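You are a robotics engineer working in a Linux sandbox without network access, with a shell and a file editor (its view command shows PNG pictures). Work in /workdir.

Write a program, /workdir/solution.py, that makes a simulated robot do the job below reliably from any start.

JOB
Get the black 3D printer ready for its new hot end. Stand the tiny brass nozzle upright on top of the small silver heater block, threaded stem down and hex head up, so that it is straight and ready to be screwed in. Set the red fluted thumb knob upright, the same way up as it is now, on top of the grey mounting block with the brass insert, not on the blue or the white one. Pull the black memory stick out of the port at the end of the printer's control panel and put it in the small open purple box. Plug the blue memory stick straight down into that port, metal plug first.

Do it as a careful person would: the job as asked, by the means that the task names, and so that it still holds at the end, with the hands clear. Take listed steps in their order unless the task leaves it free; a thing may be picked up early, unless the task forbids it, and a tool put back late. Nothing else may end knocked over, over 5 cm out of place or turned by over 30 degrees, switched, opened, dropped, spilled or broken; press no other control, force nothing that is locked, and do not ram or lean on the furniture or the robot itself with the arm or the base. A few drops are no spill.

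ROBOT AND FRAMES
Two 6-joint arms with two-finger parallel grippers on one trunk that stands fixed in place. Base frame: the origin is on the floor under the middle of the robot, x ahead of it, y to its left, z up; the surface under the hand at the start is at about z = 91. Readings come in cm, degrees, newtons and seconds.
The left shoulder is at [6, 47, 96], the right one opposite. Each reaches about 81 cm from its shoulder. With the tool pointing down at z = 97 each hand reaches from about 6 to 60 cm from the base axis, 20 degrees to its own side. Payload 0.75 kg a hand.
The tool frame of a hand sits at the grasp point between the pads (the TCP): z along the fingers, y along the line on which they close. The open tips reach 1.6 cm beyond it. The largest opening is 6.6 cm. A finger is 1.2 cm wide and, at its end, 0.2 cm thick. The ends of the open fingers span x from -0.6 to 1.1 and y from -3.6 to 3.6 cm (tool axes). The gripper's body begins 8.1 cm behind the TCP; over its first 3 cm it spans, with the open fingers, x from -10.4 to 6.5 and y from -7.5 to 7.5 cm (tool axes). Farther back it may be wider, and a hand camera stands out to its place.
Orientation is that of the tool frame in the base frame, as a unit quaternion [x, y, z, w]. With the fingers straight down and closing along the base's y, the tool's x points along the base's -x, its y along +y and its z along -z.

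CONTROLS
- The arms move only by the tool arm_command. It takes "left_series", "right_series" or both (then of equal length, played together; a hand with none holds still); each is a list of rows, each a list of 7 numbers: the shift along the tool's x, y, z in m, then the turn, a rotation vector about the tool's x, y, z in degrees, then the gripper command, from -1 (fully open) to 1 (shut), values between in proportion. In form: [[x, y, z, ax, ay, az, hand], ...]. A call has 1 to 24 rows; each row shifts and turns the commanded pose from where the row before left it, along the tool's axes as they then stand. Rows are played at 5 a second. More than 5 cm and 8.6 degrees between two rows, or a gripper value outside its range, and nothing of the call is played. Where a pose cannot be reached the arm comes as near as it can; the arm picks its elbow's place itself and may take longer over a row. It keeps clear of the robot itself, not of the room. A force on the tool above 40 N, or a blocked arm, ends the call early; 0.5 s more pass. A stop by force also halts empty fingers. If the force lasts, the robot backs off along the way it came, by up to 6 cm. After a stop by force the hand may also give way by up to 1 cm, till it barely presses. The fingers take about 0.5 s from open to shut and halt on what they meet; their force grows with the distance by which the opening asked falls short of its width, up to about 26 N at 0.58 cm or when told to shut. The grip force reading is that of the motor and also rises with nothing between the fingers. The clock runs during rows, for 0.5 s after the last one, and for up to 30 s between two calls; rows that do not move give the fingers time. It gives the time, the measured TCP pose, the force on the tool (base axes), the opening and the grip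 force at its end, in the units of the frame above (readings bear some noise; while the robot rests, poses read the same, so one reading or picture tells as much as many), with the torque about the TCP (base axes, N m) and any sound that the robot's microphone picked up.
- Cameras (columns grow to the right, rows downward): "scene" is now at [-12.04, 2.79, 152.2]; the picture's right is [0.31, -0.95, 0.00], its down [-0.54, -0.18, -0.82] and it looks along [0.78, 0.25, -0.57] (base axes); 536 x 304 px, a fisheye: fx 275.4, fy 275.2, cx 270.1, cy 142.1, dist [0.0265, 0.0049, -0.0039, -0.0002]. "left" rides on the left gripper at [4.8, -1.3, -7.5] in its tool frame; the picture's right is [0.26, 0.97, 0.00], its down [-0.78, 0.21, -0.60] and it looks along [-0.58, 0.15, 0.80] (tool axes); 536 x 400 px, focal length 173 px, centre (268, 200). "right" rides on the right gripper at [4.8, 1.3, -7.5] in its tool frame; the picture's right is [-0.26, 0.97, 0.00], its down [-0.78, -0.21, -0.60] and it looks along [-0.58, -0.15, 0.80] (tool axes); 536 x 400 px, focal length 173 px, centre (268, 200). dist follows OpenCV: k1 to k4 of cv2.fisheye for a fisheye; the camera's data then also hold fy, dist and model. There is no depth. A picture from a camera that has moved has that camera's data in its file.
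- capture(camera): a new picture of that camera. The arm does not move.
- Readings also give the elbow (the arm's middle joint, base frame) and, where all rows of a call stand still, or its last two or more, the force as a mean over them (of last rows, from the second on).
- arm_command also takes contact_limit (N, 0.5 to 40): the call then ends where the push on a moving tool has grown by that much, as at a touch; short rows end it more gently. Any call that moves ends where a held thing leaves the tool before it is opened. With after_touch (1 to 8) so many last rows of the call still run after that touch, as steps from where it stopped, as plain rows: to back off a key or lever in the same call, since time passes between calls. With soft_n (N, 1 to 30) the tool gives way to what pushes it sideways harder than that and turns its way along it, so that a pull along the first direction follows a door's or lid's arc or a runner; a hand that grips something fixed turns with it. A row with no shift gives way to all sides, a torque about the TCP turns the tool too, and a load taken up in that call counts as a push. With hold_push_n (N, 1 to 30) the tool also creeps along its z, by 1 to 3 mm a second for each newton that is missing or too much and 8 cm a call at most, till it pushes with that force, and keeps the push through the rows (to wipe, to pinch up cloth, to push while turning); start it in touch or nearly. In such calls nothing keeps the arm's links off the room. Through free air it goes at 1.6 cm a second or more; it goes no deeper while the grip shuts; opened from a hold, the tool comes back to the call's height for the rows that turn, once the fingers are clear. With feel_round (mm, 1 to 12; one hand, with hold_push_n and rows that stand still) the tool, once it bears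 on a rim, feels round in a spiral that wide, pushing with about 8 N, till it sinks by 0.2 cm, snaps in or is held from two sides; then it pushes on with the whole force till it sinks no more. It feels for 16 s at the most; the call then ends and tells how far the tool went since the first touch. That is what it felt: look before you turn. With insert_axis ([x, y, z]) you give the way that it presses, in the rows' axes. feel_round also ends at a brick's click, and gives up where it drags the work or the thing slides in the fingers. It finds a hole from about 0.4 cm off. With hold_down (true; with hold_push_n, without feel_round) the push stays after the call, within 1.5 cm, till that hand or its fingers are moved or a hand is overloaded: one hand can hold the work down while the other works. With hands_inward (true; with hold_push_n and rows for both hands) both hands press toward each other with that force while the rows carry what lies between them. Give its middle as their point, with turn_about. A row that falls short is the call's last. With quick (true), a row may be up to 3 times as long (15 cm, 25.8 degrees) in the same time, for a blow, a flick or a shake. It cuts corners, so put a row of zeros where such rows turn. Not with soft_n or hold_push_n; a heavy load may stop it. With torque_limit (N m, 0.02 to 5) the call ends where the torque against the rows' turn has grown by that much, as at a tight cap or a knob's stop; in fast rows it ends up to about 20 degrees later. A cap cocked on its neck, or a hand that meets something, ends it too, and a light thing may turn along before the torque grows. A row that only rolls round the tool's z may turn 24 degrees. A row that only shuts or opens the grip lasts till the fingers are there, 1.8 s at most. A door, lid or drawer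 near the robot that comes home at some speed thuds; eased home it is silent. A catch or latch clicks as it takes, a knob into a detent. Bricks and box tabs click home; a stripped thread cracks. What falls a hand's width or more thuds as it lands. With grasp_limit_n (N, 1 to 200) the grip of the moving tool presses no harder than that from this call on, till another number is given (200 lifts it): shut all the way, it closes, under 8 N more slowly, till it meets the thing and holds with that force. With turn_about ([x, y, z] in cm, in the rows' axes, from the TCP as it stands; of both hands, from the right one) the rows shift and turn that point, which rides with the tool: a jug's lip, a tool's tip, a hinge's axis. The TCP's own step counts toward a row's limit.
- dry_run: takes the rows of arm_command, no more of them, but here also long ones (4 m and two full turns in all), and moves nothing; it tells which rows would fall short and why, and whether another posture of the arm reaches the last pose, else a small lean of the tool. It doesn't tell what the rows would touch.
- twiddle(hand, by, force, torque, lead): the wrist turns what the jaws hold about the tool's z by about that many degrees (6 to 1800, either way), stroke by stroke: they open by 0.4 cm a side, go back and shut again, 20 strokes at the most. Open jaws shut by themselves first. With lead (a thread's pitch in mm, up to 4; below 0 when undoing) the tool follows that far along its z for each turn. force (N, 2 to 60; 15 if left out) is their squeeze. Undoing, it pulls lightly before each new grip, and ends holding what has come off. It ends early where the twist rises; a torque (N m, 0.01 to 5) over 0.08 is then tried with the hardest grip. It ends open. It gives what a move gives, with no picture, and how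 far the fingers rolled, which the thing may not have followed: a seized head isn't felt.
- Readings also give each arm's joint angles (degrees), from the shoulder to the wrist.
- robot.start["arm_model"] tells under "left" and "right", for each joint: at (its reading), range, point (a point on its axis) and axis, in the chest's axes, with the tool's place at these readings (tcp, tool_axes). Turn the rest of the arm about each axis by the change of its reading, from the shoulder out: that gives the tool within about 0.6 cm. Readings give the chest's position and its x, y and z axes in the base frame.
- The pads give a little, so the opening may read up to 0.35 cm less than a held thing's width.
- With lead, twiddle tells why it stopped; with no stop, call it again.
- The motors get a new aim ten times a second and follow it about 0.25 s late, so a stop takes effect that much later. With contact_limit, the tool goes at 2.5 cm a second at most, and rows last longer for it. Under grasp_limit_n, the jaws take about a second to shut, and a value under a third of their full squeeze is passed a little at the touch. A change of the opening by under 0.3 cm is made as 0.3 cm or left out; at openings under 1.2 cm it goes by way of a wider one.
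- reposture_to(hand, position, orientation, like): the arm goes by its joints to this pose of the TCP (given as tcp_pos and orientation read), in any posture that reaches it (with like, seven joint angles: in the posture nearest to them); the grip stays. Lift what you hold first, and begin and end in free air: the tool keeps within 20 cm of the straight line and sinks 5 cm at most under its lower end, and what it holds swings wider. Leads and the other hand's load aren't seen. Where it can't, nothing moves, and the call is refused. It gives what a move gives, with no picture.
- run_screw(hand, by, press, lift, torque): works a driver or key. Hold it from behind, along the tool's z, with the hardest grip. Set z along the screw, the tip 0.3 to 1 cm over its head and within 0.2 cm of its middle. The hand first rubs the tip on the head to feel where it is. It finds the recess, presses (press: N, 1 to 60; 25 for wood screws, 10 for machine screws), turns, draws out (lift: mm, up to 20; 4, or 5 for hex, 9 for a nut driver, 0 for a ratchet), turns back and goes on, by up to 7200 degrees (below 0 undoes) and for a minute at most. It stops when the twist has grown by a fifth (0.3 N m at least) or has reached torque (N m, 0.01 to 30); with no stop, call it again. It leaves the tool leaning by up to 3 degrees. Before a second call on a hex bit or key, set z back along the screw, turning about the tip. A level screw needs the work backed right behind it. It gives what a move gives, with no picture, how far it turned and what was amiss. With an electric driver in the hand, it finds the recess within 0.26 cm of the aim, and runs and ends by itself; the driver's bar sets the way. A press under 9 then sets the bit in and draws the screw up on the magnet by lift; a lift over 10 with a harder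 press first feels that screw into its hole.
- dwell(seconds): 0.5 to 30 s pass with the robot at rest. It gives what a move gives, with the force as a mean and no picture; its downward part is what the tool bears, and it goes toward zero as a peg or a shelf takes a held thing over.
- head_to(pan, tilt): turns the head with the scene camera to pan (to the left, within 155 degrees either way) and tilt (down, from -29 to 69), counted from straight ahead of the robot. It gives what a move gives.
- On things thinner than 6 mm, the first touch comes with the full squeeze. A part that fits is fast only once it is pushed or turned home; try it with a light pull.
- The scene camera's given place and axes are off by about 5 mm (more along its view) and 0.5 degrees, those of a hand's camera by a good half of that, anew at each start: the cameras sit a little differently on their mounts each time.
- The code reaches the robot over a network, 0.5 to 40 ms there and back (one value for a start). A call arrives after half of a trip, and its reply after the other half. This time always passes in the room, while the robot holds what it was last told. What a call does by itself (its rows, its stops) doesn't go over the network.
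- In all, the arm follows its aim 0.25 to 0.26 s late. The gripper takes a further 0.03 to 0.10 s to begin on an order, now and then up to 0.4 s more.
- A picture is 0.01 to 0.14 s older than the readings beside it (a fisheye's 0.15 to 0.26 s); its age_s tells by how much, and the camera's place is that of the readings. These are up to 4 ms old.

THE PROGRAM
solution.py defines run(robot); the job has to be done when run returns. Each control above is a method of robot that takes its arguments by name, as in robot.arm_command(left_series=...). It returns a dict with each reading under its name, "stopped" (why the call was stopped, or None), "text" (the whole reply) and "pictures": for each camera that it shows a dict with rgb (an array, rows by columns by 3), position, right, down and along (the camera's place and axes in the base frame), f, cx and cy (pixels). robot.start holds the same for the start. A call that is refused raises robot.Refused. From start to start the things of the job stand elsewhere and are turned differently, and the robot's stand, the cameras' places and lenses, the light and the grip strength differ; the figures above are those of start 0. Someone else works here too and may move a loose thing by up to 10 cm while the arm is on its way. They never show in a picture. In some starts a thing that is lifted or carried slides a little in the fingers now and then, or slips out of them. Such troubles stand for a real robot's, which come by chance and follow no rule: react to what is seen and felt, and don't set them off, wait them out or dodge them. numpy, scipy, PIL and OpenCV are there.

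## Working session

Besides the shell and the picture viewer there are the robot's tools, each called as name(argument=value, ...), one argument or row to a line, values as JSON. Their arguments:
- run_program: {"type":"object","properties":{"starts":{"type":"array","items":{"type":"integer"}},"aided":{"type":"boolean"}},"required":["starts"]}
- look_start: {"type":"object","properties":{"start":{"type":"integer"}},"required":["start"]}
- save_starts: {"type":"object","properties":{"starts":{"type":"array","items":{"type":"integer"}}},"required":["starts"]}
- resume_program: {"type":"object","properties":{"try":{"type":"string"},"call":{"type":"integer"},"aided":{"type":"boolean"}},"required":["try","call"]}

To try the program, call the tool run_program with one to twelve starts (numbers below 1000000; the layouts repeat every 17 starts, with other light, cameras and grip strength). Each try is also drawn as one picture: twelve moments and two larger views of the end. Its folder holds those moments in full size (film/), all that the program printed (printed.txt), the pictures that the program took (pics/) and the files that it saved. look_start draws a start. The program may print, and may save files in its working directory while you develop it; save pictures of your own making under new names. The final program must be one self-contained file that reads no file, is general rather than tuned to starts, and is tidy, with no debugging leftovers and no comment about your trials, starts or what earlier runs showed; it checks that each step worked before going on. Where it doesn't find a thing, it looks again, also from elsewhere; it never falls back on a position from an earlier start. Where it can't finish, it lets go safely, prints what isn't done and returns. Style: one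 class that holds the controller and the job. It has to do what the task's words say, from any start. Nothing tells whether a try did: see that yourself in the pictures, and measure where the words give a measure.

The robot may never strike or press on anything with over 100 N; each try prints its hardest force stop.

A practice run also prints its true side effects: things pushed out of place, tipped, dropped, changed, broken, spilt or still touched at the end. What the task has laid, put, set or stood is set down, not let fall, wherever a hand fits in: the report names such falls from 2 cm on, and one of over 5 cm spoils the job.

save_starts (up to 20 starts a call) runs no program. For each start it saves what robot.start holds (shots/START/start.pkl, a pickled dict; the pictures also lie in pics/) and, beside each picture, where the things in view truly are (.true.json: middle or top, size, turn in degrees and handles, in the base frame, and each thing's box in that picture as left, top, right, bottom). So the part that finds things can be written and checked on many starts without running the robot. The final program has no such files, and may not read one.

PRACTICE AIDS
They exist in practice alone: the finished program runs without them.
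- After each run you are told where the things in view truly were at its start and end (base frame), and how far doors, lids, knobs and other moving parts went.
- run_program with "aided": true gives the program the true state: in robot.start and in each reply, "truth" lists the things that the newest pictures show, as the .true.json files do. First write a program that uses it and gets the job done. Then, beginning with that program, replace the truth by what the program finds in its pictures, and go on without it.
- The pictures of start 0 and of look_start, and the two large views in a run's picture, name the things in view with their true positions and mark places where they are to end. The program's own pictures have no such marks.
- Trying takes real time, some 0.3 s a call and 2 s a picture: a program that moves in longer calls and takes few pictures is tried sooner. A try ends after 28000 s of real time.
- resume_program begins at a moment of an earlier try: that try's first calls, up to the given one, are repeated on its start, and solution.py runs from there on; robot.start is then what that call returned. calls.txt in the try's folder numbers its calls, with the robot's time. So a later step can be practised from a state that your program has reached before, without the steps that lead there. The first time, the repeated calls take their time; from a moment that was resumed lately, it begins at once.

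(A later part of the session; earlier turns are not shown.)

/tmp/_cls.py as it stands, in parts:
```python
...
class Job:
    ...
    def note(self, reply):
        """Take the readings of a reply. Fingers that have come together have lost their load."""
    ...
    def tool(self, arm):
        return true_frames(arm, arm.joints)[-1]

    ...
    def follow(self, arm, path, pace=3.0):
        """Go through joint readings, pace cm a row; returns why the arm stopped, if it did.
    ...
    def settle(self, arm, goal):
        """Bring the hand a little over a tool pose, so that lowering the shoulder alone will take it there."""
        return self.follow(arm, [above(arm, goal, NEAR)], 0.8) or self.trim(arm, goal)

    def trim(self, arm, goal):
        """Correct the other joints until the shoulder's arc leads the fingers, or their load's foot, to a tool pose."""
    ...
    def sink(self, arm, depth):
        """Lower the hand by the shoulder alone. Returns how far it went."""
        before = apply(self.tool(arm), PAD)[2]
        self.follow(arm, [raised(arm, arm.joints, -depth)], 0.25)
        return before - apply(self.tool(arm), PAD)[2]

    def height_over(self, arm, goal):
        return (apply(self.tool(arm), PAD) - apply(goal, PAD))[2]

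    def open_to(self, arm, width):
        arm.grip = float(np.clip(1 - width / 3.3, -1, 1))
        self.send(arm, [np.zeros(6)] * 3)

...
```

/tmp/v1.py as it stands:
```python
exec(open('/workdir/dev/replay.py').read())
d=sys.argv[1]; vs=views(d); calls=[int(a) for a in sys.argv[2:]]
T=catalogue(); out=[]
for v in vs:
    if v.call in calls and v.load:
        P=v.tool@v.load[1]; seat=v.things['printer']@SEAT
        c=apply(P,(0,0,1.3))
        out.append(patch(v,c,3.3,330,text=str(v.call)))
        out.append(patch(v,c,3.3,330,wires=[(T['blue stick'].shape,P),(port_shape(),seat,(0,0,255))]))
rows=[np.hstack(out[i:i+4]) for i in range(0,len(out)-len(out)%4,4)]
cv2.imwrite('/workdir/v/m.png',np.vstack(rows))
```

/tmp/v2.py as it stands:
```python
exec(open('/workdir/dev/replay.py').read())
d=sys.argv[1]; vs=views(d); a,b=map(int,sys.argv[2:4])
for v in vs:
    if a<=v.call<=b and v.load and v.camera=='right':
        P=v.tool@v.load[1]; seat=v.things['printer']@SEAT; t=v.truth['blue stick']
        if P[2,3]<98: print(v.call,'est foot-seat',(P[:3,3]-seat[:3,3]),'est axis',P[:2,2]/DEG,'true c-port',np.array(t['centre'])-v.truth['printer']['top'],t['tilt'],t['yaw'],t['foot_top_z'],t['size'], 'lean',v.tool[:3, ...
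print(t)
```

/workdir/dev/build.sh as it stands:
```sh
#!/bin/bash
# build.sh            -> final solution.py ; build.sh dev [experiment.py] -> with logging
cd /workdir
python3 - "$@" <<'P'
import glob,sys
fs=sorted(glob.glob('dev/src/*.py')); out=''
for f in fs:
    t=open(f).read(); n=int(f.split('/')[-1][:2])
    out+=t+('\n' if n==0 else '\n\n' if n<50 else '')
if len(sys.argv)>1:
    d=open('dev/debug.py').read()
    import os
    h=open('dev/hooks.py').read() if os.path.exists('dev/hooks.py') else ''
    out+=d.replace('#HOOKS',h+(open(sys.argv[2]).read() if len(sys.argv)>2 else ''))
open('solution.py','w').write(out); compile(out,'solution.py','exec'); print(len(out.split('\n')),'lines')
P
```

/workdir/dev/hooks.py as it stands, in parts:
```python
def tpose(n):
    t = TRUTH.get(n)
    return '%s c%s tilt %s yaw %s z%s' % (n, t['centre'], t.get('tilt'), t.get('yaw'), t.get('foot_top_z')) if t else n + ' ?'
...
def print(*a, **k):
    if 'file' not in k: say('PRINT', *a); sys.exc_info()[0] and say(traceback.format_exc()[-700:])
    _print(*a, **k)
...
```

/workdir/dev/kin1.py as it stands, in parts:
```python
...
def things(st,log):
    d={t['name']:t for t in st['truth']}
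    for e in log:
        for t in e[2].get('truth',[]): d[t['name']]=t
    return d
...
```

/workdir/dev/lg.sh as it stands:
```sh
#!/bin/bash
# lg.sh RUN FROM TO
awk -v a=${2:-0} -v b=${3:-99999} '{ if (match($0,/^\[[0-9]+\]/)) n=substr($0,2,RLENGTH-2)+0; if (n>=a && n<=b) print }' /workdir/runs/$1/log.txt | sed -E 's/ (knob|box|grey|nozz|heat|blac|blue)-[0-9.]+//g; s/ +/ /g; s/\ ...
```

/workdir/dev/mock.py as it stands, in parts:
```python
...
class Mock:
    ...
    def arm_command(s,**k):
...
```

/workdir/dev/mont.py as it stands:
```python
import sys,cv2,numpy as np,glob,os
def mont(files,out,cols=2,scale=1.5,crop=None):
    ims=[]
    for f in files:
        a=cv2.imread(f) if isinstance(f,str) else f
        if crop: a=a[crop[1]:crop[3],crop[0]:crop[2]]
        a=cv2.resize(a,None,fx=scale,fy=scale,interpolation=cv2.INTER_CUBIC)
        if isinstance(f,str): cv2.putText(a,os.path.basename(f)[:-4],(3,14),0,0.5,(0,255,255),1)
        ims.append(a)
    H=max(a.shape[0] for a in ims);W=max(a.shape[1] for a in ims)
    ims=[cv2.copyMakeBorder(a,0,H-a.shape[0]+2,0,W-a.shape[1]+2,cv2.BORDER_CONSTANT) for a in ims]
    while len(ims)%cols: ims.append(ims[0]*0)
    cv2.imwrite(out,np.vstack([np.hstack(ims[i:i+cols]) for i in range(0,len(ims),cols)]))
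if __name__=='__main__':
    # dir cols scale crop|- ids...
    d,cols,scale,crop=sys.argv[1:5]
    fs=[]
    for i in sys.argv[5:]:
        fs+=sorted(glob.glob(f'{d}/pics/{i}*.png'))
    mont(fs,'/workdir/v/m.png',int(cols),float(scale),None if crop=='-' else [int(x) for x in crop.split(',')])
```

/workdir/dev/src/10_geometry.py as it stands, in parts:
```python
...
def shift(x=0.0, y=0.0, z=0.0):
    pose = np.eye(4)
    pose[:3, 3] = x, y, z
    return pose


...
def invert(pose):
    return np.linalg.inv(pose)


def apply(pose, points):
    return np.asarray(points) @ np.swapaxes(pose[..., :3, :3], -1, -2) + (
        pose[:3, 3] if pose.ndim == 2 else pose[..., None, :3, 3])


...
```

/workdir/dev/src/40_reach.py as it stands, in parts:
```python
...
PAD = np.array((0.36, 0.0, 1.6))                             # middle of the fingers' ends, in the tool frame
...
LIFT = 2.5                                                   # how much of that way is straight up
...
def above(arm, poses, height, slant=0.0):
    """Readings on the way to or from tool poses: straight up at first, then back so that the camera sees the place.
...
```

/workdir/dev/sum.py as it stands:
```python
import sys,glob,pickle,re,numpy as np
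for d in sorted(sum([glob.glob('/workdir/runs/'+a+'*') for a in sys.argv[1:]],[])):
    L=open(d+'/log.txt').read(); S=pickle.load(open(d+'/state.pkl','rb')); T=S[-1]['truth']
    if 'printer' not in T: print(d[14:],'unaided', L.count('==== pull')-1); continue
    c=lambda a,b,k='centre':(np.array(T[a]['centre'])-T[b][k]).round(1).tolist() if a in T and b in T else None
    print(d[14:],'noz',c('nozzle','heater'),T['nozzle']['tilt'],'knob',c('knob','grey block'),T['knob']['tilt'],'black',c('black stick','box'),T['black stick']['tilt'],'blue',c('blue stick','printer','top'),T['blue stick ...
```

```bash
cd /workdir; W=170 dev/lg.sh 014_start28 169 2000 | grep -v "sank\|settled\|glided" | head -70; tail -3 runs/014_start28/printed.txt
```

```text
[169] load sup 0.42 strain 1 slid [0.01 -0.03 -0.01 -0.05 0.02 -0.05] err [-0.13 -0.07 0.23] tilt 0.4 1
[169] view right prin-0.91 knob*0.91[0.09 -0.07 -0.01] grey*0.92[0.1 -0. -0.01] nozz*0.83[0.14 -0.1 -0.02] heat*0.68[0.03 0.03 0.06]
[169] ==== pull
[176] load sup 0.49 strain 1 slid [0.02 0.03 0.02 -0.01 0.02 0.03] err [-0.19 -0.05 0.18] tilt 0.5 1
[176] view right prin*0.91[-0.01 -0.05] knob*0.91[0.1 -0.07 -0.02] grey*0.92[0.1 -0. -0.01] nozz*0.83[0.14 -0.1 -0.02] heat*0.68[0.03 0.04 0.06]
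[178] load sup 0.49 strain 1 slid [-0.05 -0. 0. 0.14 -0.43 -0.01] err [-0.16 -0.02 0.2] tilt 3.2 3
[178] view right prin-0.91 knob*0.91[0.1 -0.08 -0.02] grey*0.92[0.11 -0. -0.01] nozz*0.83[0.14 -0.1 -0.03] heat*0.68[0.03 0.04 0.06]
[178] port (array([-0.01, -0.04, 0.01]), array([0. , 0.04, 0.]))
[190] load sup 0.43 strain 1 slid [0.06 -0.01 -0.01 -0.1 0.64 0.05] err [-0.1 -0.09 0.21] tilt 1.6 1
[190] view right prin-0.91 knob*0.91[0.1 -0.08 -0.02] grey*0.92[0.11 -0. -0.01] heat*0.68[0.03 0.04 0.06]
[190] ==== push_home
[198] truth: blue stick c[51.2, -24.5, 99.1] tilt 2 yaw -179.0 z[96.5, 101.8]
[200] view right prin*0.91[-0.01 -0.06] grey*0.92[0.11 -0. -0.01] nozz*0.83[0.14 -0.1 -0.03] heat*0.68[0.03 0.04 0.06]
[200] plugged at [0.02 -0.05 0.14 -2.79 3.27 -0.88] blue stick c[51.2, -24.5, 99.1] tilt 2 yaw -179.0 z[96.5, 101.8]
[200] == plugged blue stick True blue stick c[51.2, -24.5, 99.1] tilt 2 yaw -179.0 z[96.5, 101.8]
[200] find nozzle 0.50
[202] view right prin*0.91[-0.03 -0.08] knob*0.68[3. 2.21 -2.] grey*0.92[0.1 -0.04 -0.01] nozz*0.83[0.12 -0.14 -0.03] heat*0.69[0.01 0. 0.06]
[202] find heater 0.69
[204] view right prin*0.91[-0.02 -0.08] nozz*0.83[0.12 -0.14 -0.03] heat*0.69[0.01 -0. 0.06]
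[206] view right prin*0.91[-0.03 -0.08] knob*0.68[2.34 2.56 -2.] nozz*0.86[0.11 -0.15 -0.03] heat*0.69[0. -0.02 0.04]
[208] view right prin*0.91[-0.03 -0.08] nozz*0.86[0.11 -0.15 -0.03] heat*0.69[0. -0.02 0.04]
[208] == stands nozzle True nozzle c[60.7, -16.5, 93.1] tilt 0 yaw -36.0 z[92.1, 94.1]
[208] find knob 0.68
[210] view right prin-0.91 nozz*0.86[0.12 -0.15 -0.05]
[212] view right prin*0.91[-0.04 -0.06] knob*0.48[1.23 0.56 -2.04] nozz*0.86[0.11 -0.12 -0.03]
[214] view right F prin-0.91 knob*0.59[1.07 0.62 -2.02] nozz*0.86[0.09 -0.13 -0.06]
[216] view right prin-0.91
[218] view scene prin*0.91[-0.04 -0.06] box*0.93[0.01 -0.13 0.01] heat*0.50[0.11 0.1 0.05]
[221] view left prin*0.91[-0.04 -0.06] box*0.93[0.02 -0.13 0.01] nozz*0.86[0.1 -0.12 -0.02] heat*0.56[0.06 0.03 0.05]
[224] view right prin*0.91[-0.03 -0.06] knob*0.49[1.48 1.05 -2.04] heat*0.56[0.04 -0.04 0.05]
[228] view left prin*0.91[-0.03 -0.06] box*0.93[0.03 -0.14 0.01] nozz*0.86[0.1 -0.12 -0.01] heat*0.56[0.04 -0.05 0.05]
[231] view right prin-0.91 knob*0.63[1.59 1.03 -2.03] heat*0.56[0.01 -0.06 0.04]
[233] view right prin-0.91 nozz*0.86[0.1 -0.12 -0.01] heat*0.56[0.03 -0.06 0.04]
[236] view left prin*0.91[-0.02 -0.07] box*0.93[0.03 -0.14 0.01] nozz*0.86[0.1 -0.12 -0.] heat*0.56[0.05 -0.07 0.04]
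[240] view right prin*0.91[-0.03 -0.07] knob*0.48[1.12 0.86 -2.04] nozz*0.86[0.1 -0.12 -0.02] heat*0.61[0.03 -0.05 0.05]
[243] view left F prin*0.91[-0.03 -0.07] nozz*0.86[0.1 -0.12 -0.02] heat*0.61[0.02 -0.05 0.05]
[246] view right F prin-0.91 nozz*0.86[0.1 -0.12 -0.02] heat*0.61[0.01 -0.05 0.06]
[249] view left prin*0.91[-0.03 -0.07] knob*0.54[1.76 -1.96 -2.04] nozz*0.86[0.09 -0.13 -0.02] heat*0.61[0.01 -0.05 0.06]
[252] view right prin-0.91
[256] view left prin*0.91[-0.04 -0.07] box*0.93[0.02 -0.15 0.01] heat*0.61[0.01 -0.05 0.06]
[260] view right prin-0.91 box*0.93[0.02 -0.12 0.01] heat*0.61[0.02 -0.05 0.05]
[264] view left prin*0.91[-0.04 -0.06] box*0.93[0.02 -0.11 0.02] nozz*0.86[0.09 -0.12 -0.01] heat*0.62[0.02 -0.05 0.05]
[268] view right prin*0.91[-0.04 -0.06] knob*0.49[1.29 1.35 -2.04] nozz*0.86[0.09 -0.12 -0.01] heat*0.63[0.03 -0.05 0.05]
[272] view left prin*0.91[-0.04 -0.06] box*0.93[0.02 -0.11 0.02] nozz*0.86[0.09 -0.12 -0.01] heat*0.63[0.03 -0.06 0.05]
[276] view right F prin*0.91[-0.04 -0.06] nozz*0.86[0.09 -0.12 -0.01] heat*0.64[0.02 -0.05 0.05]
[280] view left prin*0.91[-0.04 -0.05] grey*0.42[0.09 -0.01 -0.] nozz*0.86[0.08 -0.12 -0.] heat*0.64[0.02 -0.05 0.05]
[284] view right prin*0.91[-0.04 -0.05] knob*0.47[1.02 1.13 -2.04] nozz*0.86[0.08 -0.11 -0.] heat*0.64[0.02 -0.04 0.05]
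[287] view left prin-0.91 knob*0.56[4.49 -1.63 -2.] box*0.93[0.03 -0.1 0.02] nozz*0.86[0.08 -0.11 -0.] heat*0.64[0.01 -0.04 0.05]
[291] view right F prin-0.91 nozz*0.86[0.07 -0.11 -0.]
[293] view right F prin-0.91
[297] view left prin-0.91 nozz*0.86[0.07 -0.11 -0.] heat*0.64[0. -0.04 0.05]
[301] view right F prin-0.91
[306] view left prin-0.91 box*0.93[0.02 -0.1 0.02] heat*0.64[0. -0.04 0.05]
[310] view right prin-0.91 knob*0.60[4.06 4.36 -2.] box*0.93[0.02 -0.1 0.02]
[313] view right prin-0.91
[318] view left prin*0.91[-0.05 -0.05] box*0.93[0.02 -0.09 0.02] nozz*0.86[0.06 -0.11 -0.] heat*0.64[0. -0.04 0.05]
[321] view right prin*0.91[-0.05 -0.05] knob*0.51[1.46 0.46 -2.04] box*0.93[0.01 -0.09 0.02] nozz*0.86[0.07 -0.11 -0.] heat*0.66[0. -0.03 0.05]
[324] view left prin*0.91[-0.05 -0.05] box*0.93[0.01 -0.09 0.02] nozz*0.86[0.07 -0.11 -0.] heat*0.66[0. -0.03 0.05]
[328] view right prin*0.91[-0.05 -0.05] box*0.93[0.01 -0.09 0.02] heat*0.66[0. -0.03 0.05]
[332] view left prin*0.91[-0.05 -0.05] box*0.93[0.01 -0.09 0.02] heat*0.66[0.01 -0.03 0.05]
[336] view right prin*0.91[-0.05 -0.05] knob*0.50[1.2 0.59 -2.04] nozz*0.86[0.07 -0.11 -0.] heat*0.79[0.01 -0.02 0.05]
[339] view left prin*0.91[-0.05 -0.05] box*0.93[0.01 -0.09 0.02] grey*0.49[-0.54 -0.05 0.] heat*0.79[0.01 -0.02 0.05]
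[342] view right F prin*0.91[-0.05 -0.05] knob*0.53[0.01 -0.17 -0.] grey*0.56[0.46 0.13 0.] nozz*0.86[0.07 -0.1 -0.] heat*0.79[0.01 -0.02 0.05]
[344] view right prin-0.91 knob*0.90[0. -0.15 0.] nozz*0.86[0.07 -0.11 -0.]
[344] find grey block 0.56
[346] view right F prin-0.91 knob*0.91[0. -0.13 -0.] nozz*0.86[0.06 -0.11 -0.]
[348] view right F prin-0.91 knob*0.92[0.01 -0.12 -0.01] nozz*0.86[0.06 -0.11 -0.]
[350] view right prin-0.91 knob*0.94[0.02 -0.11 -0.01] nozz*0.86[0.06 -0.11 0.]
[352] view right F prin*0.91[-0.05 -0.05] knob*0.94[0.03 -0.1 -0.01] nozz*0.86[0.06 -0.11 0.01] heat*0.79[-0. -0.02 0.05]
[354] view right prin-0.91 knob*0.94[0.03 -0.1 -0.01] nozz*0.86[0.06 -0.11 0.] heat*0.79[-0.01 -0.02 0.05]
The printer is ready.
calls 385 pics 111 clock 854 real 1135 cpu 102
```

```bash
cd /workdir; grep -l "feel_round" runs/*/calls.txt dev/*.py 2>/dev/null; cat dev/e_push.py; W=200 dev/lg.sh 014_start20 0 2000 | grep -n "==== insert" 
```

```text
def experiment(job):
    arm = job.arms['right']; arm.grip = 1.0; arm.play[1] = 1
    def show(t):
        job.robot.capture(camera='right'); r = job.note(job.robot.dwell(seconds=0.5)); print(t, apply(job.tool(arm), PAD), r['right_force'], r.get('right_mean force'), tpose('blue stick'), r.get('sound'))
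    show('start')
    for k in range(7):
        job.sink(arm, 0.25); show('sink %d' % k)
    job.sink(arm, -1.2); show('back')
    job.open_to(arm, 2.0); show('open')
    job.robot.dwell(seconds=3); show('later')
92:[128] ==== insert
238:[262] ==== insert
442:[458] ==== insert
```

```bash
cd /workdir; python3 dev/sum.py 014; cat dev/replay.py; sed -n 1,60p dev/lib.py
```

```text
014_start17 noz [0.3, 0.3, 1.6] 0 knob [0.0, 0.1, 2.0] 0 black [0.5, -0.1, 0.0] 90 blue [0.1, 0.1, 2.6] 2 -175.0 rim 1 trouble 0
014_start18 noz [0.1, -0.1, 1.6] 0 knob [0.1, -0.1, 2.0] 0 black [0.2, 0.0, 0.0] 90 blue [0.2, 0.1, 2.6] 3 -178.0 rim 2 trouble 0
014_start19 noz [0.0, 0.0, 1.6] 0 knob [0.3, 0.1, 2.0] 0 black [0.1, 0.0, 0.0] 90 blue [0.1, 0.1, 2.6] 2 -172.0 rim 0 trouble 0
014_start20 noz [0.1, 0.1, 1.6] 0 knob [0.0, 0.0, 2.0] 0 black [0.4, -0.8, -0.5] 90 blue [0.1, 0.0, 2.6] 1 -180.0 rim 17 trouble 2
014_start21 noz [-0.1, 0.0, 1.6] 0 knob [0.2, -0.1, 2.0] 0 black [-0.2, 0.4, 0.0] 90 blue [0.2, 0.1, 2.6] 5 -179.0 rim 4 trouble 1
014_start22 noz [0.1, -0.1, 1.6] 0 knob [0.1, 0.1, 2.0] 0 black [-0.2, -0.2, 0.0] 90 blue [0.2, 0.0, 2.6] 2 180.0 rim 0 trouble 0
014_start23 noz [0.0, 0.1, 1.6] 0 knob [-0.2, -0.1, 2.0] 0 black [0.4, 0.3, 0.0] 90 blue [0.2, 0.1, 2.6] 4 -178.0 rim 1 trouble 0
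014_start24 noz [0.1, -0.1, 1.6] 0 knob [0.2, 0.0, 2.0] 0 black [-0.1, 0.3, 0.0] 90 blue [0.1, 0.1, 2.6] 2 -174.0 rim 2 trouble 0
014_start27 noz [0.1, 0.1, 1.6] 0 knob [0.2, 0.1, 2.0] 0 black [0.1, -0.1, 0.0] 90 blue [0.1, 0.1, 2.6] 2 -180.0 rim 0 trouble 0
014_start28 noz [0.0, 0.2, 1.6] 0 knob [-0.1, 0.0, 2.0] 0 black [0.1, 0.3, 0.0] 90 blue [0.2, 0.1, 2.6] 2 -179.0 rim 1 trouble 0
014_start29 noz [-0.1, 0.0, 1.6] 0 knob [0.0, 0.1, 2.0] 0 black [-0.2, -0.2, 0.0] 90 blue [0.1, 0.0, 2.6] 2 -178.0 rim 2 trouble 0
014_start30 noz [-0.1, 0.0, 1.6] 0 knob [0.3, -0.1, 2.0] 0 black [0.0, 0.1, 0.0] 90 blue [0.2, 0.1, 2.6] 5 -177.0 rim 16 trouble 2
# exec(open('/workdir/dev/replay.py').read()); job = replay(rundir, stop_view=None)
exec(open('/workdir/dev/lib.py').read())
_cwd=os.getcwd(); os.makedirs('/tmp/rp',exist_ok=True); os.chdir('/tmp/rp')
exec(open('/workdir/dev/debug.py').read().replace('#HOOKS',open('/workdir/dev/hooks.py').read() if os.path.exists('/workdir/dev/hooks.py') else ''))
os.chdir(_cwd)
class Done(BaseException): pass
def load(d):
    start,log=pickle.load(open(d+'/log.pkl','rb'))
    for _,_,r in log:
        for p in r.get('pictures',{}).values():
            if p['rgb'].ndim<3: p['rgb']=cv2.imdecode(p['rgb'],1)
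    return start,log
class Fake:
    class Refused(Exception): pass
    def __init__(s,d,stop=None):
        s.start,s.log=load(d); s.i=0; s.last=s.start; s.stop=stop; s.job=None
    def __getattr__(s,n):
        def f(**k):
            if s.i>=len(s.log) or (s.stop is not None and s.i>=s.stop): raise Done()
            if n=='capture':
                while s.log[s.i][0]!='capture':
                    s.last=s.log[s.i][2]; s.job.note(s.last); s.i+=1
                    if s.i>=len(s.log): raise Done()
                if s.log[s.i][1]!=k: print('replay diverged at',s.i); raise Done()
            elif s.log[s.i][0]=='capture': return s.last
            r=s.log[s.i][2]; s.i+=1
            if n!='capture': s.last=r
            return r
        return f
IMG={}
def _keep(s,v,*a): IMG[id(v)]=v.image; v.call=len(LOG)
wrap('study',_keep)
def replay(d,stop=None,fn=None,echo=False):
    global TXT
    LOG.clear(); TRUTH.clear(); IMG.clear(); TXT=sys.stdout if echo else open('/tmp/rp/log.txt','w')
    fk=Fake(d,stop); job=Job(Spy(fk)); fk.job=job
    try: (fn or Job.run)(job)
    except Done: pass
    for v in job.views: v.image=IMG[id(v)]
    return job
def views(d):
    start,log=load(d); out=[]
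    for s in pickle.load(open(d+'/state.pkl','rb')):
        r=log[s['call']-1][2] if s['call'] else start
        v=make_view(s['camera'],r['pictures'][s['camera']]); vars(v).update(s); out.append(v)
    return out
import glob,os,pickle,sys,json,time
for _f in sorted(glob.glob('/workdir/dev/src/*.py')):
    if os.path.basename(_f)<'50': exec(compile(open(_f).read(),_f,'exec'))
_cls=[f for f in sorted(glob.glob('/workdir/dev/src/*.py')) if os.path.basename(f)>='50']
if _cls:
    open('/tmp/_cls.py','w').write(''.join(open(f).read() for f in _cls)); exec(compile(open('/tmp/_cls.py').read(),'/tmp/_cls.py','exec'))
np.set_printoptions(linewidth=200,suppress=True,precision=2)
sys.path.insert(0,'/workdir/dev')
from mont import mont
def tool(r,h): return frame(Rotation.from_quat(r[h+'_orientation']).as_matrix(),r[h+'_tcp_pos'])
def canvas(v,k=2.,gamma=.7,top=1.15):
    return cv2.resize(((np.clip(v.image/top,0,1))**gamma*255).astype(np.uint8)[:,:,::-1],None,fx=k,fy=k,interpolation=cv2.INTER_CUBIC)
def wire(b,v,shape,pose,k,col=(0,255,0),org=(0,0)):
    eye=apply(invert(pose),v.pose[:3,3])
    for p in shape:
        f=(p.planes@np.r_[eye,1]>0)[p.faces]; sharp=np.prod(p.planes[p.faces,:3],1).sum(1)<.75
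        for e in p.points[p.ends[(f[:,0]!=f[:,1])|(f.all(1)&sharp)]]:
            s=apply(pose,np.linspace(e[0],e[1],12)); s=s[(s-v.pose[:3,3])@v.pose[:3,2]>.5]
            if len(s)>1:
                u=np.clip((project(v,s)-org+.5)*k-.5,-2e4,2e4); cv2.polylines(b,[(u*16).astype(np.int32)],False,col,1,cv2.LINE_AA,4)
def dots(b,px,k,col=(0,0,255),org=(0,0)):
    for u in px-np.array(org): cv2.circle(b,(int((u[0]+.5)*k),int((u[1]+.5)*k)),1,col,-1)
def patch(v,point,cm,size=160,gamma=.8,top=1.15,wires=(),pts=None,text=None):
    """crop about a world point, +-cm wide, hand pictures turned upright"""
    point=np.asarray(point,float); c=project(v,point); r=cm*norm(project(v,point+v.pose[:3,0]*.1)-c)/.1; k=size/2/r; org=c-r+.5
    M=np.array([[k,0,(.5-org[0])*k-.5],[0,k,(.5-org[1])*k-.5]])
    b=cv2.warpAffine(v.image,M,(size,size),flags=cv2.INTER_CUBIC); b=(np.clip(b/top,0,1)**gamma*255).astype(np.uint8)[:,:,::-1].copy()
    for w in wires: wire(b,v,w[0],w[1],k,w[2] if len(w)>2 else (0,255,0),org)
    if pts is not None: dots(b,pts,k,org=org)
    if v.camera!='scene' and v.pose[2,1]>0: b=b[::-1,::-1].copy()
    if text: cv2.putText(b,text,(2,11),0,.38,(255,0,255),1)
    return b
NAMES={'brass nozzle':'nozzle','heater block':'heater','red fluted knob':'knob','grey mounting block':'mount','purple project box':'box','blue memory stick':'blue','black memory stick':'black','printer one stick port':'printer'}
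def truth_pose(t):
    n=NAMES[t['name']]
    if n=='printer': return shift(*t['top'][:2],BENCH)
    P=shift(*t['centre'])@turn('z',t['yaw']*DEG)
    if n=='blue' and t['tilt']>45: return shift(*t['centre'][:2],91.45)@turn('z',t['yaw']*DEG)@turn('x',np.pi/2)@shift(z=-2.6)
    P[2,3]=t['foot_top_z'][0]; return P
```

```bash
cd /workdir; W=170 dev/lg.sh 014_start20 128 160 | grep -v "view"; W=170 dev/lg.sh 014_start30 0 2000 | grep  "==== insert\|==== pull" | head -5
```

```text
[128] ==== insert
[130] load sup 0.58 strain 4 slid [0.06 0.03 0.07 -0.12 -0.13 0.13] err [-0.38 -0.44 0.07] tilt 0.7 1
[132] load sup 0.63 strain 3 slid [0.12 -0. -0.04 0.01 1.49 0.02] err [-0.46 -0.42 0.1] tilt 2.6 3
[132] port (array([-0.37, -0.36, -0.01]), array([0.02, 0.01, 0.]))
[134] settled [0.03 0.06 -0.92 -0.81 0.71 0.33] tip [46. -10.05 101.69] F [2.4 1.7 6.] w 0.80
[135] sank 0.70 of 0.52 tip [45.78 -10.12 100.99] F [-3.2 -3.2 1.8] w 0.80 None
[140] sank -0.00 of 0.37 tip [46.15 -9.86 100.84] F [-4.1 -4.1 1.6] w 0.80 None
[141] sank 0.01 of 0.25 tip [46.25 -9.78 100.83] F [-4.6 -3.8 2.3] w 0.80 None
[142] sank 0.01 of 0.25 tip [46.26 -9.78 100.82] F [-11.4 -9.8 -0.8] w 0.80 None
[143] load sup 0.52 strain 2 slid [-0.01 -0.06 -0.01 0.29 -0.1 -0.05] err [-0.43 -0.41 0.05] tilt 1.2 2
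[143] ==== pull
[144] sank -0.12 of -0.80 tip [46.16 -9.94 100.94] F [-2. -1.3 -9.3] w 0.80 None
[145] sank -1.02 of -0.80 tip [46.13 -9.97 101.96] F [8.1 10.9 -2.3] w 0.80 None
[146] sank -0.66 of -0.80 tip [46.06 -10.05 102.61] F [6.7 8.2 -2.6] w 0.80 None
[149] load sup 0.53 strain 0 slid [-0.02 -0. -0.03 0.04 -0.01 0.05] err [-0.48 -0.38 0.1] tilt 0.1 1
[151] load sup 0.60 strain 1 slid [-0.02 0.05 0.02 -0.1 -0.37 0.14] err [-0.52 -0.42 0.11] tilt 3.4 4
[151] port (array([-0.38, -0.37, -0.01]), array([0.01, -0. , 0.]))
[152] settled [0.08 0.01 -0.83 -1.01 0.56 0.11] tip [45.89 -9.99 101.55] F [-10.3 -13. -4.7] w 0.80
[153] sank 0.54 of 0.43 tip [45.84 -9.98 101.01] F [-13.7 -17.6 -8.5] w 0.80 None
[158] sank 0.39 of 0.79 tip [46.15 -9.87 100.82] F [-4.2 -5.5 1.2] w 0.80 None
[159] sank 0.03 of 0.25 tip [46.16 -9.84 100.8] F [-12. -13.5 -2.9] w 0.80 None
[160] sank 0.01 of 0.25 tip [46.17 -9.83 100.79] F [-10.6 -12.7 0.] w 0.80 None
[71] ==== pull
[122] ==== insert
[137] ==== pull
[154] ==== pull
[172] ==== pull
```

```bash
cd /workdir; sed -n 130,160p runs/014_start20/calls.txt | cut -c1-150; cat > dev/e_feel.py <<'E'
def experiment(job):
    arm = job.arms['right']; arm.grip = 1.0; arm.play[1] = 1
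    def show(t):
        job.robot.capture(camera='right'); r = job.note(job.robot.dwell(seconds=0.5)); print(t, apply(job.tool(arm), PAD), r['right_force'], r.get('right_mean force'), tpose('blue stick'), r.get('sound'))
    show('start')
    axis = (job.tool(arm)[:3, :3].T @ -Z).tolist()
    r = job.note(job.robot.arm_command(right_series=[[0,0,0,0,0,0,1]]*5, hold_push_n=10, feel_round=4, insert_axis=axis))
    print(r['text'][:700]); print(list(r))
    show('felt')
    job.open_to(arm, 2.0); show('open')
E
dev/build.sh dev dev/e_feel.py
```

```text
130 234.4 s capture
131 236.6 s arm_command
132 236.7 s capture
133 238.5 s arm_command
134 239.4 s arm_command
135 240.8 s arm_command
136 241.7 s arm_command
137 242.7 s arm_command
138 243.6 s arm_command
139 244.6 s arm_command
140 245.7 s arm_command
141 246.8 s arm_command
142 248.0 s arm_command
143 248.0 s capture
144 250.0 s arm_command
145 251.6 s arm_command
146 253.1 s arm_command
147 255.3 s arm_command
148 256.4 s arm_command
149 256.5 s capture
150 258.6 s arm_command
151 258.7 s capture
152 260.5 s arm_command
153 261.6 s arm_command
154 262.6 s arm_command
155 263.5 s arm_command
156 264.5 s arm_command
157 265.4 s arm_command
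158 267.0 s arm_command
159 268.1 s arm_command
160 269.3 s arm_command
1913 lines
```

resume_program(
  try="014_start20",
  call=157,
  aided=true,
)

```text
start 20: the program ran to its end; ended at 279 s after 8 calls; force stops 0; side effects: none; picture: runs/015_start20/film.png
truly, at the start (base frame, cm): brass nozzle middle [35.6, 5.9, 92.0], turned 160.0 degrees; heater block middle [43.9, -0.3, 91.5], turned -98.0 degrees; red fluted knob middle [45.6, 6.7, 92.0], turned -146.0 degrees; grey mounting block middle [58.8, 3.3, 92.0], turned -104.0 degrees; black memory stick middle [46.0, -9.6, 99.1], turned -180.0 degrees; purple project box middle [37.5, -8.0, 92.3], turned -163.0 degrees; blue memory stick middle [45.4, 22.1, 91.4], turned 70.0 degrees; printer one stick port top [46.0, -9.6, 96.5], turned 180.0 degrees; printer one front right levelling wheel middle [48.2, -25.3, 98.0], turned to 0.0 degrees (shut -180.0, open 180.0); printer one mode dial middle [63.0, -7.2, 95.5], turned to -0.0 degrees (shut 0.0, open 240.0); printer one print head middle [61.1, -36.9, 122.7], slid to 0.0 (shut -13.0, open 14.0)
truly, at the end (base frame, cm): brass nozzle middle [44.0, -0.2, 93.1], turned -167.0 degrees; heater block middle [43.9, -0.3, 91.5], turned -98.0 degrees; red fluted knob middle [58.8, 3.3, 94.0], turned -143.0 degrees; grey mounting block middle [58.8, 3.3, 92.0], turned -104.0 degrees; black memory stick middle [37.9, -8.8, 91.8], turned -65.0 degrees; purple project box middle [37.5, -8.0, 92.3], turned -163.0 degrees; blue memory stick middle [45.9, -9.6, 99.1], turned 177.0 degrees; printer one stick port top [46.0, -9.6, 96.5], turned 180.0 degrees; printer one stop button middle [53.5, -6.3, 94.1], slid to -0.0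 (shut 0.0, open 0.2); printer one front right levelling wheel middle [48.2, -25.3, 98.0], turned to 0.0 degrees (shut -180.0, open 180.0); printer one mode dial middle [63.0, -7.2, 95.5], turned to -0.0 degrees (shut 0.0, open 240.0); printer one bed middle [61.0, -38.0, 100.1], slid to 0.0 (shut -9.0, open 7.0); blue mounting block middle [71.0, 14.5, 92.0], turned 98.0 degrees; printer one print head middle [61.1, -36.9, 122.7], slid to 0.0 (shut -13.0, open 14.0); blank memory stick middle [58.0, 42.0, 93.6], turned 90.0 degrees; white mounting block middle [71.0, 21.0, 92.0], turned 106.0 degrees
truly, parts that move: printer one front right levelling wheel turns from -180 (shut) to 180 (open) degrees: 0 at the start, 0 to 0 on the way, 0 at the end; printer one mode dial turns from 0 (shut) to 240 (open) degrees: -0 at the start, -0 to -0 on the way, -0 at the end; printer one print head slides from -130 (shut) to 140 (open) mm: 0 at the start, 0 to 0 on the way, 0 at the end; printer two power button slides from 0 (shut) to 2 (open) mm: -0 at the start, -0 to -0 on the way, -0 at the end; printer one back right levelling wheel turns from -180 (shut) to 180 (open) degrees: 0 at the start, 0 to 0 on the way, 0 at the end; printer one bed slides from -90 (shut) to 70 (open) mm: 0 at the start, 0 to 0 on the way, 0 at the end; printer one gantry slides from 0 (shut) to 360 (open) mm: 160 at the start, 160 to 160 on the way, 160 at the end; insert press ram slides from 0 (shut) to 40 (open) mm: -0 at the start, -0 to -0 on the way, -0 at the end
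start [ 45.8   -9.36 101.22] [-14.8, -15.3, -5.2] [-14.11, -15.58, -6.3] blue stick c[46.0, -9.6, 100.5] tilt 1 yaw -180.0 z[97.9, 103.1] None
clock: 275.9
left_tcp_pos: [21.17, 43.16, 109.13]
left_orientation: [0.129, 0.991, -0.006, 0.019]
left_force: [1.4, -1.2, 2.3]
left_mean force: [2.33, -0.66, 0.65]
left_torque: [0.1, 0.35, 0.01]
left_grip_width: 3.6
left_finger_force: 0.1
left_joint angles: [13.7, -39.5, 0.0, 117.7, 0.4, 99.7, -1.0]
left_elbow: [-8.09, 50.39, 122.88]
right_tcp_pos: [45.33, -9.45, 101.33]
right_orientation: [0.014, 0.974, 0.038, 0.225]
right_force: [-4.0, -4.9, -2.2]
right_mean force: [4.02, 3.94, 14.2]
right_torque: [0.12, -0.16, 0.06]
right_grip_width: 0.8
right_finger_force: 26.4
right_joint angles: [49.8, 23.4, 0.0, 70.3, -18.4, 66.8, 55.8]
right_elbow: [17.19, -33.7, 121.19]
right joints allow a turn abo
['stopped', 'text', 'clock', 'left_tcp_pos', 'left_orientation', 'left_force', 'left_mean force', 'left_torque', 'left_grip_width', 'left_finger_force', 'left_joint angles', 'left_elbow', 'right_tcp_pos', 'right_orientation', 'right_force', 'right_mean force', 'right_torque', 'right_grip_width', 'right_finger_force', 'right_joint angles', 'right_elbow', "right joints allow a turn about the tool's z of", 'the right tool went since the first touch', 'chest position', 'chest axes', 'head pan, tilt', 'stopped in row 5 (right hand)', 'truth', 'pictures']
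felt [45.71 -9.34 99.74] [-3.7, -4.8, -3.1] [-3.77, -4.02, -2.24] blue stick c[45.9, -9.5, 99.1] tilt 1 yaw -179.0 z[96.5, 101.7] None
open [45.72 -9.33 99.76] [-3.0, -2.7, -2.8] [-2.9, -3.65, -2.33] blue stick c[45.9, -9.6, 99.1] tilt 1 yaw 177.0 z[96.5, 101.7] None
calls 8 pics 0 clock 279 real 21 cpu 0
```

```bash
cd /workdir; cat > dev/e_feel.py <<'E'
def experiment(job):
    arm = job.arms['right']; arm.grip = 1.0; arm.play[1] = 1
    def show(t):
        job.robot.capture(camera='right'); print(t, apply(job.tool(arm), PAD), tpose('blue stick'))
    home = job.tool(arm); arm.load = SimpleNamespace(thing=job.things['blue stick'], pose=invert(home) @ shift(*apply(home, PAD) - 3.3 * Z))
    for dx, dy in ((0.3, 0), (-0.3, 0), (0, 0.3), (0, -0.3), (0.3, 0.3), (-0.35, 0.25)):
        tool = shift(dx, dy, -0.4) @ home
        job.follow(arm, [above(arm, tool, LIFT)], 1.2); job.settle(arm, tool); job.sink(arm, job.height_over(arm, tool) - 0.4); job.trim(arm, tool)
        show('-- start %s %s' % (dx, dy))
        axis = (job.tool(arm)[:3, :3].T @ -Z).tolist(); t0 = job.robot.clock
        r = job.note(job.robot.arm_command(right_series=[[0,0,0,0,0,0,1]]*3, hold_push_n=10, feel_round=4, insert_axis=axis))
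        print('%.0f s' % (r['clock'] - t0), r['stopped'], r.get('the right tool went since the first touch'), r['right_force'], r.get('right_mean force'))
        show('felt')
        arm.play[1] = 1
        for _ in range(3): job.sink(arm, -0.8)
E
dev/build.sh dev dev/e_feel.py
```

```text
1918 lines
```

resume_program(
  try="014_start20",
  call=157,
  aided=true,
)

```text
start 20: the program ran to its end; ended at 418 s after 71 calls; force stops 0; side effects: stick is still touched; picture: runs/016_start20/film.png
truly, at the start (base frame, cm): brass nozzle middle [35.6, 5.9, 92.0], turned 160.0 degrees; heater block middle [43.9, -0.3, 91.5], turned -98.0 degrees; red fluted knob middle [45.6, 6.7, 92.0], turned -146.0 degrees; grey mounting block middle [58.8, 3.3, 92.0], turned -104.0 degrees; black memory stick middle [46.0, -9.6, 99.1], turned -180.0 degrees; purple project box middle [37.5, -8.0, 92.3], turned -163.0 degrees; blue memory stick middle [45.4, 22.1, 91.4], turned 70.0 degrees; printer one stick port top [46.0, -9.6, 96.5], turned 180.0 degrees; printer one front right levelling wheel middle [48.2, -25.3, 98.0], turned to 0.0 degrees (shut -180.0, open 180.0); printer one mode dial middle [63.0, -7.2, 95.5], turned to -0.0 degrees (shut 0.0, open 240.0); printer one print head middle [61.1, -36.9, 122.7], slid to 0.0 (shut -13.0, open 14.0)
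truly, at the end (base frame, cm): brass nozzle middle [44.0, -0.2, 93.1], turned -167.0 degrees; heater block middle [43.9, -0.3, 91.5], turned -98.0 degrees; red fluted knob middle [58.8, 3.3, 94.0], turned -143.0 degrees; grey mounting block middle [58.8, 3.3, 92.0], turned -104.0 degrees; black memory stick middle [37.9, -8.8, 91.8], turned -65.0 degrees; purple project box middle [37.5, -8.0, 92.3], turned -163.0 degrees; blue memory stick middle [45.2, -9.3, 99.0], turned -168.0 degrees; printer one stick port top [46.0, -9.6, 96.5], turned 180.0 degrees; printer one front right levelling wheel middle [48.2, -25.3, 98.0], turned to 0.0 degrees (shut -180.0, open 180.0); printer one front left levelling wheel middle [73.8, -25.3, 98.0], turned to 0.0 degrees (shut -180.0, open 180.0); printer one bed middle [61.0, -38.0, 100.1], slid to 0.0 (shut -9.0, open 7.0); blue mounting block middle [71.0, 14.5, 92.0], turned 98.0 degrees; printer one print head middle [61.1, -36.9, 122.7], slid to 0.0 (shut -13.0, open 14.0); blank memory stick middle [58.0, 42.0, 93.6], turned 90.0 degrees; white mounting block middle [71.0, 21.0, 92.0], turned 106.0 degrees; printer one gantry middle [67.9, -39.0, 123.1], slid to 16.0 (shut 0.0, open 36.0)
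truly, parts that move: printer one front right levelling wheel turns from -180 (shut) to 180 (open) degrees: 0 at the start, 0 to 0 on the way, 0 at the end; printer one mode dial turns from 0 (shut) to 240 (open) degrees: -0 at the start, -0 to -0 on the way, -0 at the end; printer one print head slides from -130 (shut) to 140 (open) mm: 0 at the start, 0 to 0 on the way, 0 at the end; printer one stop button slides from 0 (shut) to 2 (open) mm: -0 at the start, -0 to -0 on the way, -0 at the end; printer one bed slides from -90 (shut) to 70 (open) mm: 0 at the start, 0 to 0 on the way, 0 at the end; printer one gantry slides from 0 (shut) to 360 (open) mm: 160 at the start, 160 to 160 on the way, 160 at the end; printer one front left levelling wheel turns from -180 (shut) to 180 (open) degrees: 0 at the start, 0 to 0 on the way, 0 at the end
-- start 0.3 0 [ 46.06  -9.43 101.39] blue stick c[46.3, -9.7, 100.7] tilt 2 yaw -179.0 z[98.1, 103.3]
18 s stopped in row 3 (right hand): it sank and bears again, or is held from two sides; the commanded pose is now the measured one [-0.39, -0.1, -1.45] [2.9, 4.7, 3.7] [3.91, 3.6, 15.82]
felt [45.75 -9.52 99.29] blue stick c[45.9, -9.7, 99.1] tilt 0 yaw 179.0 z[96.5, 101.7]
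-- start -0.3 0 [ 45.43  -9.41 101.25] blue stick c[45.5, -9.7, 100.8] tilt 2 yaw -179.0 z[98.2, 103.4]
14 s stopped in row 3 (right hand): it sank and bears again, or is held from two sides; the commanded pose is now the measured one [0.59, 0.01, -0.58] [-3.1, -4.2, -2.1] [2.54, -0.34, 15.02]
felt [46.25 -9.22 99.99] blue stick c[46.1, -9.5, 100.0] tilt 17 yaw 180.0 z[97.2, 102.7]
-- start 0 0.3 [ 45.73  -9.03 101.2 ] blue stick c[45.6, -9.3, 101.2] tilt 20 yaw -180.0 z[98.4, 103.9]
12 s stopped in row 3 (right hand): it sank and bears again, or is held from two sides; the commanded pose is now the measured one [-0.97, 0.0, -1.38] [-2.2, -1.9, -1.6] [4.38, 2.58, 14.48]
felt [44.9  -8.83 98.77] blue stick c[44.7, -9.0, 99.0] tilt 30 yaw -179.0 z[96.3, 101.7]
-- start 0 -0.3 [ 45.71  -9.55 101.1 ] blue stick c[45.4, -9.8, 101.4] tilt 33 yaw -180.0 z[98.7, 104.1]
11 s stopped in row 3 (right hand): it sank and bears again, or is held from two sides; the commanded pose is now the measured one [-0.59, -0.3, -1.0] [1.4, 2.1, 1.6] [4.15, 5.11, 13.66]
felt [45.01 -9.93 97.89] blue stick c[44.7, -10.1, 98.5] tilt 46 yaw -179.0 z[96.0, 100.9]
-- start 0.3 0.3 [ 46.05  -9.13 101.1 ] blue stick c[45.7, -9.4, 101.7] tilt 48 yaw 180.0 z[99.3, 104.1]
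10 s stopped in row 3 (right hand): it sank and bears again, or is held from two sides; the commanded pose is now the measured one [0.68, 0.06, -0.96] [13.5, 15.2, 9.3] [0.5, 0.64, 12.34]
felt [46.86 -9.05 97.52] blue stick c[46.6, -9.2, 98.7] tilt 76 yaw 174.0 z[97.2, 100.2]
-- start -0.35 0.25 [ 45.32  -9.17 101.5 ] blue stick c[45.1, -9.4, 102.7] tilt 76 yaw -176.0 z[101.2, 104.1]
20 s None [0.29, 0.15, -0.52] [-4.9, -5.1, 14.4] [-0.5, 1.06, 13.5]
felt [45.65 -8.96 97.04] blue stick c[45.4, -9.1, 98.4] tilt 85 yaw 180.0 z[97.3, 99.5]
calls 71 pics 0 clock 418 real 226 cpu 1
```

```bash
cd /workdir; W=170 dev/lg.sh 014_start20 0 2000 | grep -B2 "==== pull\|==== push_home" | grep load | cut -d' ' -f1 | tr -d '[]' | tr '\n' ' '; python3 /tmp/v1.py runs/014_start20 132 143 151 161 178 196 214 232; python3 /tmp/v2.py runs/014_start20 0 2000 | cut -c1-140 | head -20
```

```text
143 161 179 195 210 224 243 258 273 287 303 318 335 351 368 385 471 494 78 est foot-seat [-6.15  2.61 -2.55] est axis [-43.91 -14.31] true c-port [-0.6 31.7 -5.1] 90 70.0 [91.0, 91.9] [1.8, 0.9, 5.2] lean [ 0.58 
143 est foot-seat [0.34 0.17 1.05] est axis [-1.19  0.17] true c-port [0.3 0.2 3.6] 2 -179.0 [97.5, 102.8] [1.8, 0.9, 5.2] lean [ 0.44 -0.  
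161 est foot-seat [0.18 0.15 1.07] est axis [-0.17  0.32] true c-port [0.3 0.2 3.6] 2 -179.0 [97.5, 102.7] [1.8, 0.9, 5.2] lean [ 0.43 -0.  
179 est foot-seat [-0.06 -0.02  1.03] est axis [0.62 0.25] true c-port [0.1 0.  3.6] 2 -179.0 [97.5, 102.7] [1.8, 0.9, 5.2] lean [ 0.44 -0.0
195 est foot-seat [-0.04  0.04  1.05] est axis [ 0.09 -0.26] true c-port [0.1 0.  3.6] 4 -179.0 [97.4, 102.7] [1.8, 0.9, 5.2] lean [ 0.46 -0
210 est foot-seat [0.04 0.07 1.07] est axis [ 0.23 -0.1 ] true c-port [0.2 0.1 3.6] 3 -179.0 [97.4, 102.7] [1.8, 0.9, 5.2] lean [ 0.45 -0.01
224 est foot-seat [-0.08  0.08  1.06] est axis [ 0.42 -0.23] true c-port [0.1 0.  3.6] 5 -179.0 [97.4, 102.7] [1.8, 0.9, 5.2] lean [ 0.48 -0
243 est foot-seat [0.01 0.13 1.31] est axis [ 0.05 -0.71] true c-port [0.3 0.1 3.6] 4 -179.0 [97.4, 102.7] [1.8, 0.9, 5.2] lean [ 0.48  0.01
258 est foot-seat [-0.2   0.04  1.19] est axis [ 0.04 -0.1 ] true c-port [0.  0.  3.6] 4 -179.0 [97.4, 102.7] [1.8, 0.9, 5.2] lean [ 0.47 -0
273 est foot-seat [0.05 0.02 1.19] est axis [-1.09 -0.02] true c-port [0.3 0.  3.6] 5 -178.0 [97.4, 102.8] [1.8, 0.9, 5.2] lean [ 0.49 -0.01
287 est foot-seat [-0.18  0.02  1.17] est axis [ 0.33 -0.22] true c-port [0.1 0.  3.6] 4 -179.0 [97.4, 102.7] [1.8, 0.9, 5.2] lean [ 0.47 -0
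303 est foot-seat [-0.06  0.04  1.19] est axis [-0.56 -0.09] true c-port [0.2 0.1 3.6] 5 -179.0 [97.4, 102.7] [1.8, 0.9, 5.2] lean [ 0.48 -0
318 est foot-seat [-0.13  0.1   1.14] est axis [ 0.16 -0.16] true c-port [0.2 0.1 3.6] 5 -179.0 [97.4, 102.7] [1.8, 0.9, 5.2] lean [ 0.5  -0
335 est foot-seat [-0.14  0.08  1.1 ] est axis [ 0.42 -0.42] true c-port [0.3 0.1 3.6] 6 -178.0 [97.4, 102.8] [1.8, 0.9, 5.2] lean [ 0.51 -0
351 est foot-seat [0.01 0.06 1.32] est axis [-0.24  0.21] true c-port [0.4 0.1 3.6] 6 -178.0 [97.4, 102.8] [1.8, 0.9, 5.2] lean [ 0.51 -0.01
368 est foot-seat [-0.29  0.11  1.28] est axis [0.02 0.33] true c-port [0.2 0.2 3.6] 7 -178.0 [97.4, 102.8] [1.8, 0.9, 5.2] lean [ 0.52 -0. 
385 est foot-seat [-0.31 -0.02  1.31] est axis [0.22 0.2 ] true c-port [0.1 0.  3.6] 6 -178.0 [97.4, 102.7] [1.8, 0.9, 5.2] lean [ 0.51 -0. 
393 est foot-seat [-10.49  11.98   1.25] est axis [-54.83  -0.13] true c-port [-12.8  12.    1.4] 67 6.0 [96.1, 99.8] [1.8, 0.9, 5.2] lean [
395 est foot-seat [-7.95 12.04 -2.87] est axis [-53.73  -0.8 ] true c-port [-10.4  12.   -2.2] 67 0.0 [92.4, 96.2] [1.8, 0.9, 5.2] lean [ 0.
422 est foot-seat [-10.42  18.05  -1.88] est axis [-36.07 -42.83] true c-port [-12.1  16.1  -1.4] 77 44.0 [93.7, 96.6] [1.8, 0.9, 5.2] lean 
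```

View /workdir/v/m.png

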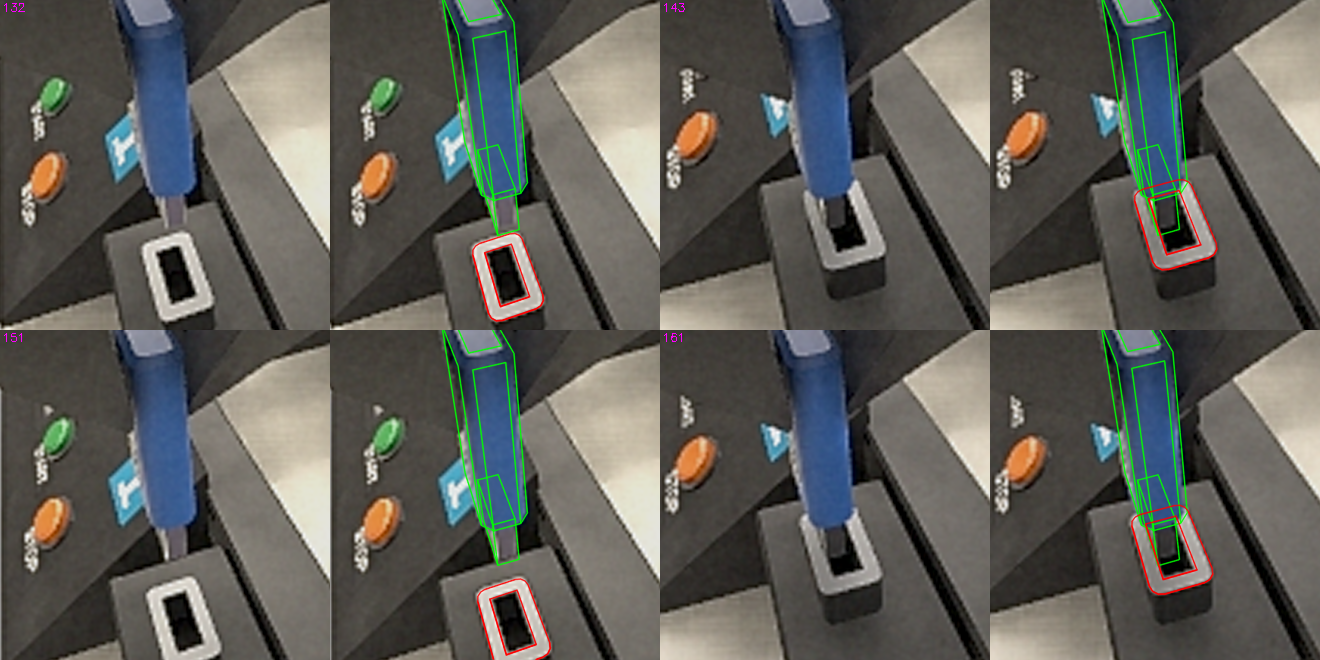

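```bash
cd /workdir; sed -i 's/c=apply(P,(0,0,1.3))/c=apply(P,(0,0,0.6))/; s/3.3,330/2.0,330/g' /tmp/v1.py; python3 /tmp/v1.py runs/014_start20 179 195 258 287 368 385
```

```text
(no output)
```

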